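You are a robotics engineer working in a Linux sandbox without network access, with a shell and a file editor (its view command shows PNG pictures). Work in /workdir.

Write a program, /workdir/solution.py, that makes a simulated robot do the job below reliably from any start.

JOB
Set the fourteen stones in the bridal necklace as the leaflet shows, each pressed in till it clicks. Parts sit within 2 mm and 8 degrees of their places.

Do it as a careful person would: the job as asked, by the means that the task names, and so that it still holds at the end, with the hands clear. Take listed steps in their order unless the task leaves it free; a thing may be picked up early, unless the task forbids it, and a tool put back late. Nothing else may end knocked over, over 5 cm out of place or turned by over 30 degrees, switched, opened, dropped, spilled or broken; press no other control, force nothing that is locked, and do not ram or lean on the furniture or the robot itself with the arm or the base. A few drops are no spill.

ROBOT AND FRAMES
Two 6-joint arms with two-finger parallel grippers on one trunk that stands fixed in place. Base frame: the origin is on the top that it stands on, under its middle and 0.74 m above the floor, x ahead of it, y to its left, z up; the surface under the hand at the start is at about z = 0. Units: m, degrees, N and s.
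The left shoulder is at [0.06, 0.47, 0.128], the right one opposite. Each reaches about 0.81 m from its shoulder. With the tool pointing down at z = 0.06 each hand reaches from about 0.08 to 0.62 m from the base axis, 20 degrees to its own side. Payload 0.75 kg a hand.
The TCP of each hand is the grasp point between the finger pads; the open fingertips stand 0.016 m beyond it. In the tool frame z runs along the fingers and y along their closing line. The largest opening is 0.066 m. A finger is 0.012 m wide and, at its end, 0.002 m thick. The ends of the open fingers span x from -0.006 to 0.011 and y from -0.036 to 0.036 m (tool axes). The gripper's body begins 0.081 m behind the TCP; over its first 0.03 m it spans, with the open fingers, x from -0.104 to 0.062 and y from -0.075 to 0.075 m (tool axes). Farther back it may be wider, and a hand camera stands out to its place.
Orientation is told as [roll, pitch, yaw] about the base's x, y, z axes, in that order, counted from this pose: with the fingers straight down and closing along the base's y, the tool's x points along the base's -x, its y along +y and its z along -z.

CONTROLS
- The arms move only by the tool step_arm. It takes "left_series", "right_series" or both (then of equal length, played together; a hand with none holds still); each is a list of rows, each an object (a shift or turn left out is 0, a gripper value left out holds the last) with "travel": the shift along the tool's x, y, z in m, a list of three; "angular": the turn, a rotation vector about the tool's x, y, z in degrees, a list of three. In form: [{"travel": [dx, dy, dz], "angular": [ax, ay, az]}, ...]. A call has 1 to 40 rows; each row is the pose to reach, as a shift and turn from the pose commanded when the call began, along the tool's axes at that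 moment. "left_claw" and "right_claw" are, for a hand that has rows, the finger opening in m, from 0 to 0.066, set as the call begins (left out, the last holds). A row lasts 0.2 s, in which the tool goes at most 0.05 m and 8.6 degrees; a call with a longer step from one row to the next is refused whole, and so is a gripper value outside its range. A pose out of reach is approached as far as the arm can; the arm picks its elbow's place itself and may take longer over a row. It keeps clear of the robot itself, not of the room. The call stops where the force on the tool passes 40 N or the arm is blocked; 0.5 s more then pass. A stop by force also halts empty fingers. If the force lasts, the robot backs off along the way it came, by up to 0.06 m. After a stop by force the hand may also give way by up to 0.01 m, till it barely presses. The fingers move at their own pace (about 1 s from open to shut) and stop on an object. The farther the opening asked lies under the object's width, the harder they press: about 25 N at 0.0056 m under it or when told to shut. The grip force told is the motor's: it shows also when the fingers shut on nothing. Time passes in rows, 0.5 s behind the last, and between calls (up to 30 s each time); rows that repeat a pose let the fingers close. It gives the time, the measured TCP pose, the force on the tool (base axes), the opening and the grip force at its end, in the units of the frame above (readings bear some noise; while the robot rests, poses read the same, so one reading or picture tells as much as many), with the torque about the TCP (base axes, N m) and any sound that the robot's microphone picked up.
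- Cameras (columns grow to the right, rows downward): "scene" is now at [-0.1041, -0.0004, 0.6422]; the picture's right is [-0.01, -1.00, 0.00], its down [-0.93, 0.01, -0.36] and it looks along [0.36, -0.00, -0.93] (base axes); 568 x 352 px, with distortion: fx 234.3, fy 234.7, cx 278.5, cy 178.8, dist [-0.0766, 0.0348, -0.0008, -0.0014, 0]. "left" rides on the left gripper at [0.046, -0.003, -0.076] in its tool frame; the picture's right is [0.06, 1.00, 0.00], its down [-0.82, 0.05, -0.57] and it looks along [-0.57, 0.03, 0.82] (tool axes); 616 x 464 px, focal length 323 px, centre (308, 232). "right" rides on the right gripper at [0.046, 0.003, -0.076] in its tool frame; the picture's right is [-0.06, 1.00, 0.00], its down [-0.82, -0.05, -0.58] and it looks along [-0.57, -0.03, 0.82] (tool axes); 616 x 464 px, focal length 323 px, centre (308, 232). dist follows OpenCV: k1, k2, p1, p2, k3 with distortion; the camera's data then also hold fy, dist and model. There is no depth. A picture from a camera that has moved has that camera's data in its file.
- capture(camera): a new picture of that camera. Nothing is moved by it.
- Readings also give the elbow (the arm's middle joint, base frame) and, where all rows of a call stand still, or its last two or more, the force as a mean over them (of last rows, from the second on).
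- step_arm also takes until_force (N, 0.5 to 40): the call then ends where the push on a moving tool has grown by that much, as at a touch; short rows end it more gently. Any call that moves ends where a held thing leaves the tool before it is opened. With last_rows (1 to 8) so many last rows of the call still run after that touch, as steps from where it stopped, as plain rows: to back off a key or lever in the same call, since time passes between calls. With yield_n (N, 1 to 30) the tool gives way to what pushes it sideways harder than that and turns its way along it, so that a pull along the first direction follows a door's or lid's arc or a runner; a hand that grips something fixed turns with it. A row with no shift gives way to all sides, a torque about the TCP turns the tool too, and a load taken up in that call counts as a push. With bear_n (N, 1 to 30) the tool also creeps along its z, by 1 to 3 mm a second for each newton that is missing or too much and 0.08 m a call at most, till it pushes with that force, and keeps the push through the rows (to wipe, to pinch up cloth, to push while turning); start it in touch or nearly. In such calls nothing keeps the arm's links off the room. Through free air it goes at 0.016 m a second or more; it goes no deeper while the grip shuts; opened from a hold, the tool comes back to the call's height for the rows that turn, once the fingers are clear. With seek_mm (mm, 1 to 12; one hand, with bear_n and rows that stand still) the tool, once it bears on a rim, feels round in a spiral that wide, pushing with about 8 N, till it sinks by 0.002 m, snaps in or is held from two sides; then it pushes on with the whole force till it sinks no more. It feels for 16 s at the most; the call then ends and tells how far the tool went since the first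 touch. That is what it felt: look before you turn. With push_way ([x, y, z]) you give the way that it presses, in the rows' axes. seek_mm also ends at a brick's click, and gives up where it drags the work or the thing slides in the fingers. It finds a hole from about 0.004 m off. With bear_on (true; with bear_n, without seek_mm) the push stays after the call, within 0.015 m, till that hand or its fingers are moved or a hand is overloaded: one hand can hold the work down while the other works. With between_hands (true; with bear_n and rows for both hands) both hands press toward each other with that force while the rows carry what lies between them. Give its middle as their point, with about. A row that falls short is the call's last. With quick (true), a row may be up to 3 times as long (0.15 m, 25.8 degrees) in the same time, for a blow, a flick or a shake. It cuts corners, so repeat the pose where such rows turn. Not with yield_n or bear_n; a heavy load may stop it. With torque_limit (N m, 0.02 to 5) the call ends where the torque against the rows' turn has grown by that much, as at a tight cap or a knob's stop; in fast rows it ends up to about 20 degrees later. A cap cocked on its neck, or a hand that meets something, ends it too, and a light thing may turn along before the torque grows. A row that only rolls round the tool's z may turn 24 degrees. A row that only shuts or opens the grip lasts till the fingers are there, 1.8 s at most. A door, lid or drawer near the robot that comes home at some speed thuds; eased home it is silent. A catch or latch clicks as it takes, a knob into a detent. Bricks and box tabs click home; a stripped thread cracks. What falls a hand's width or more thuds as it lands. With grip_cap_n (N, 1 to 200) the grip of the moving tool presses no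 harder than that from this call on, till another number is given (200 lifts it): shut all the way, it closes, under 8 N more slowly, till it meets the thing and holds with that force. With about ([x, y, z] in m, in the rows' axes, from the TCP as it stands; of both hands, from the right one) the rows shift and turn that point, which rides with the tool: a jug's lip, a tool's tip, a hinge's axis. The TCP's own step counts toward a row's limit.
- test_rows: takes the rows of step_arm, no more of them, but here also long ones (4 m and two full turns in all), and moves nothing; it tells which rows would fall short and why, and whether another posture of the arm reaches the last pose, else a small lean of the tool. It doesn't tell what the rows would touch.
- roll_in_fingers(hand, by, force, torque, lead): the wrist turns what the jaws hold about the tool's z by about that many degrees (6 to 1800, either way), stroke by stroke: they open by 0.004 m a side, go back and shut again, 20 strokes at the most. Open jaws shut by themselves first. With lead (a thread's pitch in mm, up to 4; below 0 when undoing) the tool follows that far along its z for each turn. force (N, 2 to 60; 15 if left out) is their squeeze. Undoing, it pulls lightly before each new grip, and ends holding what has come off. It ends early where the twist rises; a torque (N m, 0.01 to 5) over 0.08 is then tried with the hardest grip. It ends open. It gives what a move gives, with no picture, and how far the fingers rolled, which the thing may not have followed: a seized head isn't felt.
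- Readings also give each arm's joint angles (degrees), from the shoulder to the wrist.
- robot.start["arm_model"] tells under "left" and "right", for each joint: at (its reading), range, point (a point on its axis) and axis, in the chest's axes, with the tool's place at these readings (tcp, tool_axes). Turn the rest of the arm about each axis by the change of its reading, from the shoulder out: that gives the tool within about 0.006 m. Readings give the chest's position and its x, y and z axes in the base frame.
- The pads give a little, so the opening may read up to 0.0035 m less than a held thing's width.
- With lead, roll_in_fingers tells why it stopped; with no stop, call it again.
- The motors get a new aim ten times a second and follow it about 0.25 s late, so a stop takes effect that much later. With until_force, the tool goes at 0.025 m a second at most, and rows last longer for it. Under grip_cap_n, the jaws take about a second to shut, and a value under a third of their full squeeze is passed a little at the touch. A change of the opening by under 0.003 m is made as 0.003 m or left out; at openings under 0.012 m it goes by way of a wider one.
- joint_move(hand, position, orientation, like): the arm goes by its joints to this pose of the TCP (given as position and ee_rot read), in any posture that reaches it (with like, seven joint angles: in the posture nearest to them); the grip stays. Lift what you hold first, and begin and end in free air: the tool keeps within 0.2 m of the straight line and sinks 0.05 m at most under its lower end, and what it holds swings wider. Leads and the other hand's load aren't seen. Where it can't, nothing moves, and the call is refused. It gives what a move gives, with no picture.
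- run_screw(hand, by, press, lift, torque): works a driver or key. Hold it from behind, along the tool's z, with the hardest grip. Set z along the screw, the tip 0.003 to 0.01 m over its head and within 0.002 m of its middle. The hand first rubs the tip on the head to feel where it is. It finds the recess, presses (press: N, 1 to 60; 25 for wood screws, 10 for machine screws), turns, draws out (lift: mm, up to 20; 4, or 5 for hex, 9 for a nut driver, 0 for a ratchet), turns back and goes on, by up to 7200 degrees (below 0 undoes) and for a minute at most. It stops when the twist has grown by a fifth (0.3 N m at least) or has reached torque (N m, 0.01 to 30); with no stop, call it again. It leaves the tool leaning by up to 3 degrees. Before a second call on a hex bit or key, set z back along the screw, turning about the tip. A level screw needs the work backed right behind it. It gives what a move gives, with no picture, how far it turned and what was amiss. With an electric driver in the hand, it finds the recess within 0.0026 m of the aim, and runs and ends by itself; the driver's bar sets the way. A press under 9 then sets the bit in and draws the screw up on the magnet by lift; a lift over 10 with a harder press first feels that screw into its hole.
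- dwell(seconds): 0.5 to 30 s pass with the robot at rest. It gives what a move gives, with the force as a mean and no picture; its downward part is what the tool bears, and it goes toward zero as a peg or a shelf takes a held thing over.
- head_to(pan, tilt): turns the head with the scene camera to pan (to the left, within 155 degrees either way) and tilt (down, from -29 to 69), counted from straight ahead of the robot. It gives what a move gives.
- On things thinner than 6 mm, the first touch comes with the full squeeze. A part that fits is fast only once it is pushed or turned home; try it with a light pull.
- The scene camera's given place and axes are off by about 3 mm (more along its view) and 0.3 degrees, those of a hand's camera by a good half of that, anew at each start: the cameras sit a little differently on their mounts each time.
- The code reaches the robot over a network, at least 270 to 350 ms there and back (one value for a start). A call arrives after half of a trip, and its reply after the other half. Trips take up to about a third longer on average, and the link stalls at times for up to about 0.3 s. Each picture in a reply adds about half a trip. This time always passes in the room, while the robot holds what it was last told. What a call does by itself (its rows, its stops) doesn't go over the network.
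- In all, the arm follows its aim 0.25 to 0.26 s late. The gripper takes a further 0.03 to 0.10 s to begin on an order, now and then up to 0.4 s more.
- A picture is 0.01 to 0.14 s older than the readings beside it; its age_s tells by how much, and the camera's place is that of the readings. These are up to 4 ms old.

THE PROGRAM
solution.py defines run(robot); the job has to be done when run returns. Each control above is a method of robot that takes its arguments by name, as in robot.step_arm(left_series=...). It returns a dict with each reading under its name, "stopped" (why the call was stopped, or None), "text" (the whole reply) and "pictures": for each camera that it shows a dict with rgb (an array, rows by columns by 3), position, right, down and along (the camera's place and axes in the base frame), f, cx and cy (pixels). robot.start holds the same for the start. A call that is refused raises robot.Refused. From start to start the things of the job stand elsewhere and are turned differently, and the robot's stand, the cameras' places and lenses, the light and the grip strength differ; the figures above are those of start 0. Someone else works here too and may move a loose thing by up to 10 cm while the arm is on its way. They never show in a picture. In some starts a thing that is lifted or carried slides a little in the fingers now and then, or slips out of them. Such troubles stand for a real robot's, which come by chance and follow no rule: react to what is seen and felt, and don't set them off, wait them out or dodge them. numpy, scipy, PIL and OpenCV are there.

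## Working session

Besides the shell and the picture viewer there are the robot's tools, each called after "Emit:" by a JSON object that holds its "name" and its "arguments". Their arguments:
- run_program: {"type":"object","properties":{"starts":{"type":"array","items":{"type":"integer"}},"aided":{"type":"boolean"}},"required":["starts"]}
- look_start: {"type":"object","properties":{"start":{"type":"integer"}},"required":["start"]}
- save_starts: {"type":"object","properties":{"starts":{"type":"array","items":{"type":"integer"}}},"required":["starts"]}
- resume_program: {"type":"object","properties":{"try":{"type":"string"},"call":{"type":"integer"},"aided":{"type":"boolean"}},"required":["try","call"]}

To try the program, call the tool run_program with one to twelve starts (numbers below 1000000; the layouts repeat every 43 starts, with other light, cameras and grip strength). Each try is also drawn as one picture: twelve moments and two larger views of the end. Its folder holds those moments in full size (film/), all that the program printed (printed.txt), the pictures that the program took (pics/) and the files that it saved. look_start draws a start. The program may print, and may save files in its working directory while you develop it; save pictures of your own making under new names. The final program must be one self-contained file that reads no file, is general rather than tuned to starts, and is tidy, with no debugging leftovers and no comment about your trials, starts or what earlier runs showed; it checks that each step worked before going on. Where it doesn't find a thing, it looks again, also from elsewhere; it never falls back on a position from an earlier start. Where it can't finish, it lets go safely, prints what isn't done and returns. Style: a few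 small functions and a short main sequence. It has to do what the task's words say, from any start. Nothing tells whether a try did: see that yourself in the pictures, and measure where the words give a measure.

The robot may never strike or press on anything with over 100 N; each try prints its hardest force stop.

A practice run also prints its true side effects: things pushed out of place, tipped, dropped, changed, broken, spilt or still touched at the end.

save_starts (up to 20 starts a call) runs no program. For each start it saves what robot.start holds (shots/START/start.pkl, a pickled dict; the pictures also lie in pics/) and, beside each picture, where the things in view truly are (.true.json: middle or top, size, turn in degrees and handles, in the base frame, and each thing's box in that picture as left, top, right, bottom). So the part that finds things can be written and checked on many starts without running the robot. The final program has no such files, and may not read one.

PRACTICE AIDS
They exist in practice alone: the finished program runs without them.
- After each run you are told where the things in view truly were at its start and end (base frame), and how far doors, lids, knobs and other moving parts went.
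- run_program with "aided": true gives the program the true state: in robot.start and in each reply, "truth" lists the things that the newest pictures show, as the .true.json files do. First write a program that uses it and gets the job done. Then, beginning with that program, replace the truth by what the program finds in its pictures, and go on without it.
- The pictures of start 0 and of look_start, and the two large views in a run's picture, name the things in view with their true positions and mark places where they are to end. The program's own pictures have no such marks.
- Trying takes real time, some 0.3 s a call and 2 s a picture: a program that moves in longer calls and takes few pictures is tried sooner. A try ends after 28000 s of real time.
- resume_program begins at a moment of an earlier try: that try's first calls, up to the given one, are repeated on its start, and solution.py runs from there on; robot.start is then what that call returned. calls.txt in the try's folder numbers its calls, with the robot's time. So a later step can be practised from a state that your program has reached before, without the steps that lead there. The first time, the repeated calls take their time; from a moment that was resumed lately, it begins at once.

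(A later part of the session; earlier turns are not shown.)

View /workdir/pics/m.png

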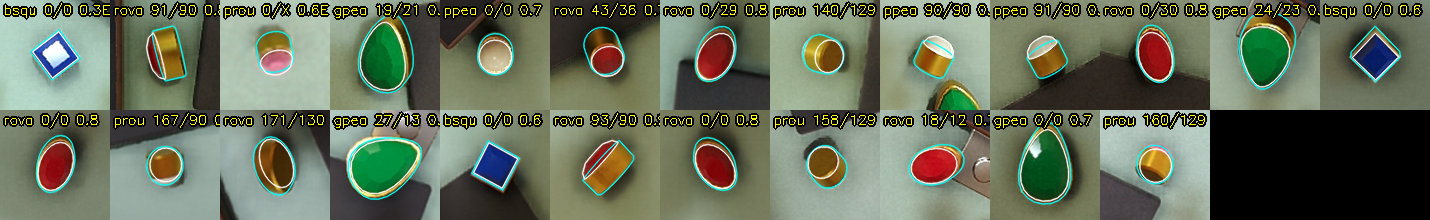

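```bash
cd /workdir && ls -la . src runs && cat src/a_geo.py src/b_arm.py
```

```text
.:
total 4544
drwxr-xr-x  7 agent agent    4096 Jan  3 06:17 .
drwxr-xr-x 22 root  root     4096 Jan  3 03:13 ..
-rw-r--r--  1 agent agent  105831 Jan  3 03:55 allt.pk
-rw-r--r--  1 agent agent    1137 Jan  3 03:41 an1.py
-rw-r--r--  1 agent agent    1104 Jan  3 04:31 an10.py
-rw-r--r--  1 agent agent    1073 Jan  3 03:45 an2.py
-rw-r--r--  1 agent agent     708 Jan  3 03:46 an3.py
-rw-r--r--  1 agent agent    1344 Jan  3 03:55 an4.py
-rw-r--r--  1 agent agent     628 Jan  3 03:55 an5.py
-rw-r--r--  1 agent agent     882 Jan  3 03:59 an6.py
-rw-r--r--  1 agent agent    1022 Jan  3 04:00 an7.py
-rw-r--r--  1 agent agent     329 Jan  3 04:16 an8.py
-rw-r--r--  1 agent agent     387 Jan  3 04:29 an9.py
-rw-r--r--  1 agent agent    3330 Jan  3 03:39 ba.pk
-rw-r--r--  1 agent agent    1441 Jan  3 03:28 ba1.py
-rw-r--r--  1 agent agent    5392 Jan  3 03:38 ba2.py
-rw-r--r--  1 agent agent    3508 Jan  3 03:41 ba3.pk
-rw-r--r--  1 agent agent    6660 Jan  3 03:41 ba3.py
-rw-r--r--  1 agent agent    1283 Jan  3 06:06 dev.py
-rw-r--r--  1 agent agent   62399 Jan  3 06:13 fits.pk
-rw-r--r--  1 agent agent    1058 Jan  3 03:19 lib0.py
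-rw-r--r--  1 agent agent    3465 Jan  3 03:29 lib1.py
-rw-r--r--  1 agent agent    8771 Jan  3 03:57 lib2.py
-rw-r--r--  1 agent agent    9401 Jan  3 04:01 lib3.py
-rw-r--r--  1 agent agent     841 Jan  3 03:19 mont.py
drwxr-xr-x  2 agent agent    4096 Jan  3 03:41 pics
-rw-r--r--  1 agent agent 4256342 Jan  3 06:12 px.pk
drwxr-xr-x 23 agent agent    4096 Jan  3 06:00 runs
drwxr-xr-x 47 agent agent    4096 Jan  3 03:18 shots
-rw-r--r--  1 agent agent     262 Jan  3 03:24 show.py
-rw-r--r--  1 agent agent   23977 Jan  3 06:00 solution.py
drwxr-xr-x  2 agent agent    4096 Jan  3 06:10 src
drwxr-xr-x  3 agent agent    4096 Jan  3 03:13 start0
-rw-r--r--  1 agent agent     363 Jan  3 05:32 t1.py
-rw-r--r--  1 agent agent    2128 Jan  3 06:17 t10.py
-rw-r--r--  1 agent agent    1010 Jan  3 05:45 t2.py
-rw-r--r--  1 agent agent     398 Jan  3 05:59 t3.py
-rw-r--r--  1 agent agent     827 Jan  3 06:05 t4.py
-rw-r--r--  1 agent agent     422 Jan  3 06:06 t5.py
-rw-r--r--  1 agent agent    2454 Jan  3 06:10 t6.py
-rw-r--r--  1 agent agent    3154 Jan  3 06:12 t7.py
-rw-r--r--  1 agent agent    1128 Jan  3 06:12 t8.py
-rw-r--r--  1 agent agent    1619 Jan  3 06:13 t9.py
-rw-r--r--  1 agent agent     477 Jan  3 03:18 tab.py
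-rw-r--r--  1 agent agent     853 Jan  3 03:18 tab2.py
-rw-r--r--  1 agent agent    1186 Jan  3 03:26 util.py

runs:
total 92
drwxr-xr-x 23 agent agent 4096 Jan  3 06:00 .
drwxr-xr-x  7 agent agent 4096 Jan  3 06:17 ..
drwxr-xr-x  3 agent agent 4096 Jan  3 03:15 002_start1
drwxr-xr-x  4 agent agent 4096 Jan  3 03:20 005_start0
drwxr-xr-x  4 agent agent 4096 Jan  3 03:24 006_start0
drwxr-xr-x  4 agent agent 4096 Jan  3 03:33 007_start0
drwxr-xr-x  4 agent agent 4096 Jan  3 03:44 008_start0
drwxr-xr-x  4 agent agent 4096 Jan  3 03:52 009_start0
drwxr-xr-x  4 agent agent 4096 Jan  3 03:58 010_start0
drwxr-xr-x  4 agent agent 4096 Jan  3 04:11 011_start3
drwxr-xr-x  4 agent agent 4096 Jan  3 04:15 012_start3
drwxr-xr-x  4 agent agent 4096 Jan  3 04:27 013_start3
drwxr-xr-x  4 agent agent 4096 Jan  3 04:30 014_start3
drwxr-xr-x  4 agent agent 4096 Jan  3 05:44 015_start14
drwxr-xr-x  4 agent agent 4096 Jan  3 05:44 015_start31
drwxr-xr-x  4 agent agent 4096 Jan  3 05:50 016_start14
drwxr-xr-x  4 agent agent 4096 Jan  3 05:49 016_start31
drwxr-xr-x  4 agent agent 4096 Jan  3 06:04 017_start0
drwxr-xr-x  4 agent agent 4096 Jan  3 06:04 017_start2
drwxr-xr-x  4 agent agent 4096 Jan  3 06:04 017_start21
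drwxr-xr-x  4 agent agent 4096 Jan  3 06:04 017_start32
drwxr-xr-x  4 agent agent 4096 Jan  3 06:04 017_start37
drwxr-xr-x  4 agent agent 4096 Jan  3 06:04 017_start74

src:
total 60
drwxr-xr-x 2 agent agent 4096 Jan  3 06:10 .
drwxr-xr-x 7 agent agent 4096 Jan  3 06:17 ..
-rw-r--r-- 1 agent agent 4472 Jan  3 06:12 a_geo.py
-rw-r--r-- 1 agent agent 7613 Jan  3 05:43 b_arm.py
-rw-r--r-- 1 agent agent 4108 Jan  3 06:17 c_room.py
-rw-r--r-- 1 agent agent 5814 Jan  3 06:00 d_neck.py
-rw-r--r-- 1 agent agent 1360 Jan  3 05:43 dbg.py
-rw-r--r-- 1 agent agent 8296 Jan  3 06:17 e_stone.py
-rw-r--r-- 1 agent agent 1845 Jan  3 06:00 x_collect.py
"""Sets the fourteen stones in the bridal necklace.

Lengths are in millimetres. Poses are 4 x 4 matrices in the robot's base frame.
"""
import itertools

import cv2
import numpy as np
from numpy.linalg import inv, norm
from scipy.optimize import least_squares
from scipy.spatial.transform import Rotation
from scipy.special import softmax


# ---------------------------------------------------------------- geometry

DOWN = np.diag([-1., 1., -1.])


def pose(p=(0, 0, 0), R=np.eye(3)):
    T = np.eye(4)
    T[:3, :3], T[:3, 3] = R, p
    return T


def rot(degrees):
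    return Rotation.from_rotvec(degrees, degrees=True).as_matrix()


def turn_of(R):
    return Rotation.from_matrix(R[:3, :3]).as_rotvec(degrees=True)


def apply(T, X):
    return np.asarray(X) @ T[:3, :3].T + T[:3, 3]


def unit(v):
    return v / (norm(v, axis=-1, keepdims=True) + 1e-9)


def polar(r, degrees):
    """Points round the necklace's ring; 0 degrees is towards the pendant."""
    a = np.radians(degrees)
    return np.stack([-r * np.cos(a), r * np.sin(a)], -1)


def tool_pose(p, yaw=0, lean=0):
    """Fingers down, turned by yaw and leaning about their closing line."""
    return pose(p, rot([0, 0, yaw]) @ rot([0, lean, 0]) @ DOWN)


def raised(T, dz):
    return pose([0, 0, dz]) @ T


def box(xs, ys, zs):
    return np.array(list(itertools.product(xs, ys, zs)), float)


def camera_pose(picture):
    axes = np.array([picture['right'], picture['down'], picture['along']]).T
    return pose(np.array(picture['position']) * 1000, Rotation.from_matrix(axes).as_matrix())


class View:
    """A picture without distortion, and the pose of the camera that took it."""

    def __init__(self, picture, T=None):
        self.f, self.centre = picture['f'], np.array([picture['cx'], picture['cy']], float)
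        self.T = camera_pose(picture) if T is None else T
        self.rgb = np.float32(picture['rgb'])
        self.seen = np.ones(self.rgb.shape[:2], np.uint8)
        if 'dist' in picture:
            K = np.array([[self.f, 0, picture['cx']], [0, self.f, picture['cy']], [0, 0, 1]])
            self.rgb = cv2.undistort(self.rgb, K, np.array(picture['dist'], float))

    def project(self, X, T=None):
        T = self.T if T is None else T
        c = (np.asarray(X) - T[:3, 3]) @ T[:3, :3]
        return c[..., :2] / np.maximum(c[..., 2:], 1) * self.f + self.centre

    def on_level(self, uv, z):
        """Where the rays through these pixels meet the height z."""
        d = (np.asarray(uv) - self.centre) / self.f
        d = np.concatenate([d, np.ones(d.shape[:-1] + (1,))], -1) @ self.T[:3, :3].T
        return self.T[:3, 3] + d * (z - self.T[2, 3]) / np.minimum(d[..., 2:], -1e-3)


def sample(image, uv, outside=0.):
    uv = np.float32(uv)
    return cv2.remap(image, uv[..., 0], uv[..., 1], cv2.INTER_LINEAR, borderValue=(outside,) * 4)


def running_sums(image):
    """Sums along the rows, for hull_sums."""
    image = np.float32(image)
    image[[0, -1]] = image[:, [0, -1]] = 0
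    return np.cumsum(image, 1) - image / 2


def hull_sums(running, uv, n=160):
    """Sums of an image over the convex hull of each set of pixels (Green's theorem)."""
    corners = np.take_along_axis(uv, (uv @ polar(1, np.arange(365, 0, -10)).T).argmax(1)[..., None], 1)
    lengths = np.cumsum(norm(np.diff(corners, axis=1, prepend=corners[:, :1]), axis=2) + 1e-6, 1)
    index = 2 * np.arange(len(uv))[:, None]
    u, v = (np.interp(np.linspace(1e-6, 1, 2 * n + 1) + index, (lengths / lengths[:, -1:] + index).ravel(), c.ravel())
            for c in (corners[..., 0], corners[..., 1]))
    values = cv2.remap(running, np.float32(u[:, 1::2]), np.float32(v[:, 1::2]), cv2.INTER_LINEAR, borderMode=cv2.BORDER_REPLICATE)
    return np.einsum('hnc,hn->hc', values.reshape(len(uv), n, -1), np.diff(v[:, ::2]))


def search(score, x, spread, rounds=14, size=100):
    """The numbers near x with the highest score, and that score (cross-entropy method)."""
    random, x, cov = np.random.default_rng(0), np.array(x, float), np.diag(np.square(spread))
    for _ in range(rounds):
        tries = random.multivariate_normal(x, cov, size)
        steps = tries[np.argsort(-score(tries))[:size // 7]] - x
        x, cov = x + steps.mean(0), .2 * cov + .8 * steps.T @ steps / len(steps)
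    return x, score(x[None])[0]


def placed(points, shifts, turns):
    """Copies of the points for each shift and rotation matrix."""
    return points @ turns.transpose(0, 2, 1) + shifts[:, None]


# ---------------------------------------------------------------- arms

JOINTS = [0, 1, 3, 4, 5, 6]
STIFFNESS = np.array([43, 265, 227, 10.35, 37.1, 10.4]) * 17.45  # N mm a degree
SWING = np.array([1.2, -1.5, 0, 1.5, 0, 1.5])  # takes up each joint's friction from one side
TIP = np.array([2.5, 0, 17])  # between the fingertips, tool frame
GRIPPER = np.r_[box([-26, 0, 31], [-42, -20, 0, 20, 42], [-44]),
                box([-25, 25], [-77, -50, -25, 0, 25, 50, 77], [-78, -102]),
                box([60], [-15, 0, 15], [-75, -100]),
                box([-113, -90, -65], [-30, 0, 30], [-104, -145]),
                box([-33, 33], [-33, 33], [-130, -170, -215])]
FINGER = np.array([[9, -1, 16], [-4, -1, 16], [-22, -1, -70], [10, 70, -70], [20, 50, -30], [14, 14, -15]])


class Arm:
    """One arm, moved by joint angles in degrees. `offset` is what its readings are off by."""

    def __init__(self, robot, side, room):
        model, chest = robot.start['arm_model'][side], np.array(robot.start['chest position'])
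        self.robot, self.side, self.room = robot, side, room
        self.zero, self.limits = np.array(model['at'])[JOINTS], np.array(model['range'])[JOINTS]
        self.points, self.axes = (np.array(model['point'])[JOINTS] + chest) * 1000, unit(np.array(model['axis'])[JOINTS])
        self.home = pose((model['tcp'] + chest) * 1000, Rotation.from_matrix(np.array(model['tool_axes']).T).as_matrix())
        self.base, self.sign = self.points[0, :2], np.sign(self.points[0, 1])
        self.offset, self.lag, self.clicked = np.zeros(6), np.zeros(6), False
        self.read(robot.start)
        self.command = self.q.copy()
        self.mount = inv(self.tool()) @ camera_pose(robot.start['pictures'][side])

    def kinematics(self, q):
        """The tool's pose, and its shift (mm) and turn (degrees) for a degree of each joint."""
        T, points, axes = np.eye(4), [], []
        for p, a, R in zip(self.points, self.axes, rot(self.axes * (q - self.zero)[:, None])):
            points.append(apply(T, p))
            axes.append(T[:3, :3] @ a)
            T = T @ pose(p - R @ p, R)
        T = T @ self.home
        return T, np.r_[np.radians(np.cross(axes, T[:3, 3] - points)).T, np.array(axes).T]

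    def tool(self, q=None):
        return self.kinematics((self.q if q is None else q) + self.offset)[0]

    def joints_for(self, goal, start=None, damping=0):
        """Joint readings that put the tool at goal, or None."""
        if start is None:
            bearing = np.degrees(np.arctan2(*(goal[:2, 3] - self.base)[::-1]))
            yaw = np.degrees(np.arctan2(-goal[0, 1], goal[1, 1]))
            start = np.array([-self.sign * bearing, 20, 70, 0, 85, (self.sign * (yaw - bearing) + 180) % 360 - 180])
        q = start.copy()
        for _ in range(30):
            T, J = self.kinematics(q + self.offset)
            miss = np.r_[goal[:3, 3] - T[:3, 3], turn_of(goal @ inv(T))]
            step = np.linalg.solve(J.T @ J + (damping + 1e-3) * np.eye(6), J.T @ miss + damping * (start - q))
            q += step / max(1, abs(step).max() / 20)
            if abs(step).max() < 1e-3:
                inside = (q > self.limits[:, 0] + 4).all() and (q < self.limits[:, 1] - 4).all() and q[2] > 20
                return q if damping or inside and abs(miss).max() < .1 else None

    def read(self, reply):
        get = lambda name: np.array(reply[f'{self.side}_{name}'])
        read = pose(get('position') * 1000, Rotation.from_euler('xyz', get('ee_rot'), degrees=True).as_matrix() @ DOWN)
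        self.q = get('joint angles')[JOINTS]
        self.q = self.joints_for(read, self.q - self.offset, damping=3) + self.offset
        self.opening, self.force = get('opening') * 1000, get('ft_force')
        self.clicked |= 'snap' in str(reply.get('heard'))

    def play(self, path, opening=None, **options):
        """Runs through these joint angles; tells whether nothing stopped the arm."""
        rows = []
        for a, b in zip([self.command] + path, path):
            A, B = self.kinematics(a)[0], self.kinematics(b)[0]
            n = int(max(norm(A[:3, 3] - B[:3, 3]) / 35, norm(turn_of(A @ inv(B))) / 7.5, abs(a - b).max() / 8)) + 1
            rows += list(np.linspace(a, b, n + 1)[1:])
        if opening is not None:
            options[self.side + '_claw'] = opening / 1000
        while rows:
            back = inv(self.kinematics(self.command)[0])
            steps = [back @ self.kinematics(q)[0] for q in rows[:40]]
            steps = list(itertools.takewhile(lambda D: norm(turn_of(D)) < 150, steps))
            options[self.side + '_series'] = [dict(travel=list(D[:3, 3] / 1000), angular=list(turn_of(D))) for D in steps]
            reply = self.robot.step_arm(**options)
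            self.read(reply)
            self.command, rows = self.q.copy() if reply['stopped'] else rows[len(steps) - 1], rows[len(steps):]
            if reply['stopped']:
                return False
        return True

    def straight(self, a, b):
        """Joint angles from a to b that keep the TCP on a straight line."""
        A, B = self.tool(a), self.tool(b)
        shares = np.linspace(0, 1, int(max(norm(A[:3, 3] - B[:3, 3]) / 33, abs(a - b).max() / 7)) + 2)[1:]
        path = []
        for s in shares:
            q = a + (b - a) * s
            exact = self.joints_for(pose((A + (B - A) * s)[:3, 3], self.tool(q)[:3, :3]), q)
            path.append(q if exact is None else exact)
        return path

    def travel(self, goal, opening=None):
        """Goes to a pose in free air, by way of a safe spot if the straight line isn't clear."""
        end = self.joints_for(goal)
        if end is None:
            return False
        start = self.command - self.lag
        hub = self.joints_for(tool_pose([250, 220 * self.sign, max(goal[2, 3], 90)]))
        routes = []
        for corners in ([], [np.r_[start[:5], end[5]]], [np.r_[end[:5], start[5]]], [np.r_[hub[:5], start[5]], np.r_[hub[:5], end[5]]]):
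            path = sum((self.straight(a, b) for a, b in zip([start] + corners, corners + [end])), [])
            routes.append((min(self.room.clearance(self.tool(q)) for q in path), path))
            if routes[-1][0] > min(10, self.room.clearance(goal), self.room.clearance(self.tool(start))) - 3:
                break
        return self.play([q + self.lag for q in max(routes, key=lambda r: r[0])[1]], opening)

    def land(self, goal, rise=18, opening=None, learn=True):
        """Comes down on a pose, always in the same way, so that the joints' lag repeats."""
        low, high = self.joints_for(goal), self.joints_for(raised(goal, rise))
        if low is None or high is None:
            return False
        path = [high + SWING, high + SWING, high, high] + list(np.linspace(high, low, 5)[1:])
        if self.tool()[2, 3] < goal[2, 3] + rise - 5:
            path.insert(0, self.command + SWING * [0, 1, 0, 0, 0, 0] + high - low)
        free = self.play([q + self.lag for q in path], opening)
        if free and learn:
            self.lag += (low - self.q) * [.9, .9, .9, .9, .5, .9]
        return free

    def look(self):
        view = View(self.robot.capture(camera=self.side)['pictures'][self.side], self.tool() @ self.mount)
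        for side in (-1, 1):
            outline = view.project((FINGER + [0, self.opening / 2, 0]) * [1, side, 1], self.mount)
            cv2.fillConvexPoly(view.seen, cv2.convexHull(np.int32(outline)), 0)
        return view

    def park(self):
        self.travel(raised(self.tool(), max(0, 90 - self.tool()[2, 3])))
        self.travel(tool_pose([290, 410 * self.sign, 200]), 66)
```

```bash
cd /workdir && cat src/c_room.py src/d_neck.py
```

```text
# ---------------------------------------------------------------- the room

LEAFLET = np.array([[0, -210, 0], [0, 210, 0], [135, 210, 265], [135, -210, 265]])  # from the middle of its foot
MAP = box(np.arange(-60, 620, 2), np.arange(-520, 520, 2), [0]).reshape(340, 520, 3)


def table_colour(view):
    """The colour of the mint table top in this picture."""
    pixels = view.rgb[view.seen > 0]
    mint = pixels[(pixels[:, 1] > pixels[:, 0] * 1.02) & (pixels[:, 2] > pixels[:, 1] * .75) & (pixels[:, 1] > 90)]
    return np.median(mint[mint[:, 1] >= np.median(mint[:, 1])], 0)


def fit_outline(view, likeness, outline, x, spread):
    """Slides and turns a flat model on the table till it covers the likeliest pixels."""
    running = running_sums(cv2.GaussianBlur(likeness, (0, 0), 1.5))
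    score = lambda x: hull_sums(running, view.project(placed(outline, x * [1, 1, 0], rot(x * [0, 0, 1]))), 400)[:, 0]
    x, best = search(score, x, spread, 20, 200)
    return pose(x * [1, 1, 0], rot(x * [0, 0, 1])), best


class Room:
    """Where the necklace lies, how high the ground is, and what the grippers must keep away from."""

    def __init__(self):
        self.leaflet, self.necklace, self.bases = pose([420, 0, 0]), None, []

    def see(self, view):
        """Reads the scene camera's picture; tells whether necklace and leaflet were in it."""
        red, green, blue = np.moveaxis(cv2.GaussianBlur(view.rgb, (0, 0), .6) / table_colour(view) + .01, 2, 0)
        table = (green > .5) & (red < green * 1.08) & (blue > green * .8)
        white = (green > .7) & (red > green * 1.08) & (abs(blue / green - 1) < .08)
        gold = (red > green * 1.2) & (green > blue * 1.5) & (green > .3)
        from_above = lambda mask, z: sample(np.float32(mask), view.project(MAP + [0, 0, z]))
        self.bare = from_above(table, 0)
        middle = (abs(MAP[..., 1]) < 250) & (MAP[..., 0] < 450)
        _, labels, sizes, _ = cv2.connectedComponentsWithStats(np.uint8((from_above(gold, 15) > .5) & middle))
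        if len(sizes) < 2:
            return False
        x, y, _ = MAP[labels == 1 + sizes[1:, 4].argmax()].mean(0)
        plate = np.c_[PLATE[1:-1], np.full(9, 15)]
        self.necklace, golden = fit_outline(view, gold - .4, plate, [x + 65, y, 0], [10, 10, 5])
        self.leaflet, whiter = fit_outline(view, white - (green > .5) * ~gold * .5, LEAFLET, [480, 0, 0], [40, 60, 8])
        return golden > 200 and whiter > 500

    def level(self, X, margin=0):
        """The height of the pad or the necklace at these points, else 0, and whether the necklace is there."""
        x, y, _ = np.moveaxis(apply(inv(self.necklace), X), -1, 0)
        on_pad = (x > PAD[0, 0] - margin) & (x < PAD[2, 0] + margin) & (abs(y) < PAD[1, 1] + margin)
        on_gold = (np.hypot(x, y) < 125) & (x < 5) & (np.hypot(x, y) > 45) | (np.hypot(x + 138, y) < 22)
        return on_pad * 12. + on_gold * 3, on_gold

    def may_hold_stones(self, view, X):
        """Which pixels of a view, whose rays meet the table at X, show the part of it that stones can be on."""
        free = np.uint8((X[..., 0] > -70) & (X[..., 0] < self.necklace[0, 3] + 230) & (abs(X[..., 1]) < 520))
        sheet = inv(self.leaflet) @ view.T
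        eye, rays = sheet[:3, 3], apply(inv(self.leaflet), X) - sheet[:3, 3]
        normal = np.array([265, 0, -135])
        share = -((eye + [6, 0, 0]) @ normal) / (rays @ normal + 1e-6)
        hit = eye + rays * share[..., None]
        return (free > 0) & ~((share > 0) & (share < 1) & (abs(hit[..., 1]) < 215) & (hit[..., 2] < 280))

    def clearance(self, tool):
        X = apply(tool, GRIPPER)
        x, y, z = X.T
        a, b, _ = apply(inv(self.leaflet), X).T
        gaps = [z - 12, 570 - abs(y), (620 if self.necklace is None else self.necklace[0, 3] + 250) - x + np.maximum(z - 180, 0),
                np.hypot(x + .4 * np.maximum(z - 70, 0), y) - 50,
                np.max([.48 * z - a - 20, abs(b) - 225, z - 280], 0)]
        gaps += [norm(X[:, :2] - base, axis=1) - np.interp(z, [125, 160, 190], [105, 85, 55]) for base in self.bases]
        return np.min(gaps)


# ---------------------------------------------------------------- the necklace

PLATE = polar(np.array([58, 85.6, 122, 122, 122, 122, 122, 122, 122, 85.6, 58]),
              [-87.8, -87.8, -66, -44, -22, 0, 22, 44, 66, 87.8, 87.8])
PAD = np.array([[-165, -126.5], [-165, 126.5], [68.3, 126.5], [68.3, -126.5], [-165, -126.5]])
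PINS = [(-48.7, 0), (30.7, 37.1), (30.7, -37.1), (-142.9, 16.3), (-142.9, -16.3)]
GOLD_ON_NAVY, DOT_ON_GOLD, PAD_ON_TABLE = range(3)


def necklace_edges(eye):
    """Edge points as seen from eye (necklace frame): x, y, z, the way to the darker side, kind."""
    edges = []

    def add(xy, z, way, kind):
        edges.append(np.c_[xy, z + 0 * xy[:, 0], way, kind + 0 * xy[:, 0]])

    for corners, z, side, kind in ((PLATE, 15.2, 1, GOLD_ON_NAVY), (PAD, 12, -1, PAD_ON_TABLE)):
        a, b = corners[:-1, None], corners[1:, None]
        xy = (a + (b - a) * np.linspace(.1, .9, 16)[:, None]).reshape(-1, 2)
        out = np.repeat(unit(b - a)[:, 0, ::-1] * [-1, 1], 16, 0)
        far = ((eye[:2] - xy) * out).sum(1) < 0
        add(xy[far], z, side * out[far], kind)
    for side, angles in ((-1, np.linspace(-160, 160, 60)), (1, np.r_[95:160:12j, -95:-160:12j])):
        out = np.c_[polar(1, angles), 0 * angles]
        ring = out * 54.45 + [0, 0, 16.8]
        rim = unit(np.cross(np.cross(out, [0, 0, 1]), ring - eye))
        ring += 2.3 * side * rim * np.sign((rim * out).sum(1))[:, None]
        add(ring[:, :2], ring[:, 2], side * out[:, :2], GOLD_ON_NAVY)
    out = polar(1, np.arange(0, 360, 45))
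    for dot in polar(90, np.arange(-65, 66, 13)):
        add(dot + 2.6 * out, 15.05, -out, DOT_ON_GOLD)
    for pin in PINS:
        add(pin + 2.15 * out, 17.5, out, GOLD_ON_NAVY)
    return np.concatenate(edges)


def match_edges(view, image, T, reach):
    """Looks across each model edge for the real one: model points, pixels found, normals."""
    edges = necklace_edges(T[:3, 3])
    X, way, kind = edges[:, :3], np.c_[edges[:, 3:5], 0 * edges[:, 0]], np.int32(edges[:, 5:])
    uv = view.project(X, T)
    normal = unit((view.project(X + np.cross(way, [0, 0, .1]), T) - uv)[:, ::-1] * [1, -1])
    normal *= np.sign(((view.project(X + way / 10, T) - uv) * normal).sum(1))[:, None]
    steps = np.arange(-reach - 4, reach + 4.1, .5)
    strip = sample(image, uv[:, None] + normal[:, None] * steps[:, None], np.nan)
    at = lambda k: np.moveaxis(strip[:, 8 + k:len(steps) - 8 + k], 2, 0)
    fall = np.nan_to_num(np.tensordot([.3, .59, .11], at(-1) - at(1), 1))
    gold = (at(-4)[0] > 80) & (at(-4)[0] >= at(-4)[2] - 8)
    navy = (at(7).max(0) < 140) & (at(7)[2] > .75 * at(7)[1]) & (at(7)[2] > .6 * at(7)[0])
    red = (at(4)[0] > at(4)[1] + 10) & (at(4)[2] > .5 * at(4)[1])
    table = at(-8)[1] > np.maximum(at(-8)[0] + 5, 90)
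    fits = np.choose(kind, [gold & navy, gold & red, table & navy])[:, 1:-1]
    before, peak, after = fall[:, :-2], fall[:, 1:-1], fall[:, 2:]
    score = peak * (fits & (peak >= before) & (peak >= after) & (peak > 8)) * (1 - .3 * abs(steps[9:-9]) / reach)
    offset = steps[9:-9] + .25 * (before - after) / np.minimum(before - 2 * peak + after, -1e-6)
    found = uv + normal * np.take_along_axis(offset, score.argmax(1)[:, None], 1)
    return X[score.any(1)], found[score.any(1)], normal[score.any(1)]


def track_necklace(view, guess, reaches, spread):
    """The necklace's pose as this view shows it, and how many edge points agree."""
    image = cv2.GaussianBlur(view.rgb, (0, 0), .6)
    image[view.seen == 0] = np.nan
    pivot, x, prior = pose([0, 0, 100]), np.zeros(6), np.repeat(spread, 3) ** -2.
    camera = lambda x: inv(guess) @ view.T @ pivot @ pose(x[:3], rot(x[3:])) @ inv(pivot)
    for reach in reaches:
        X, found, normal = match_edges(view, image, camera(x), reach)
        misses = lambda x: ((view.project(X, camera(x)) - found) * normal).sum(1)
        miss, step = misses(x), np.zeros(6)
        J = np.array([(misses(x + e) - miss) * 1e3 for e in np.eye(6) / 1e3]).T
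        for _ in range(8):
            weighted = J.T / (max(.5, reach / 4) ** 2 + (miss + J @ step) ** 2) / 2
            step = -np.linalg.solve(weighted @ J + np.diag(prior), weighted @ miss + prior * x)
        x = x + step
    return view.T @ inv(camera(x)), (abs(misses(x)) < 1).sum()


def calibrate(arm, rough):
    """Finds the arm's joint offsets, its camera's seat and the necklace from several views of it."""
    views, mount, arm.necklace = [], arm.mount, rough
    for ahead, z, yaw, lean in ((-70, 120, 0, 20), (-70, 70, 0, 0), (-70, 80, -70, 0), (-60, 80, -150, 0),
                            (-60, 80, 50, 0), (-70, 90, -70, -25), (-70, 170, 0, 10)):
        goal = rough @ tool_pose([ahead, 0, z], yaw * arm.sign, lean)
        goal[1, 3] = arm.sign * max(arm.sign * goal[1, 3], -10)
        if not arm.travel(goal, 66):
            continue
        view = arm.look()
        seen, count = track_necklace(view, arm.necklace, [30, 25, 20, 15] * (not views) + [10, 8, 6, 4, 3, 2], [10, 4.])
        log('cal', arm, view=view, seen=seen, count=count) #DEBUG
        if count < 60:
            continue
        views.append((arm.q, inv(seen) @ view.T))
        necklace = lambda x: rough @ pose([*x[9:11], 0], rot([0, 0, x[11]]))

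        def misses(x):
            far = pose([0, 0, 120])
            E = [inv(necklace(x) @ T @ far) @ arm.kinematics(q + x[:6])[0] @ pose(x[6:9]) @ mount @ far for q, T in views]
            return np.r_[np.ravel([(e[:3, 3] / .4, turn_of(e) / .15) for e in E]), x / np.repeat([2, 1.5, 3, 1], [6, 3, 2, 1])]

        x = least_squares(misses, np.zeros(12), loss='soft_l1').x
        arm.offset, arm.mount, arm.necklace = x[:6], pose(x[6:9]) @ mount, necklace(x)
    print('cal', arm.side, len(views), x.round(2), abs(misses(x)).max().round(1)) #DEBUG
    return len(views) >= 3
```

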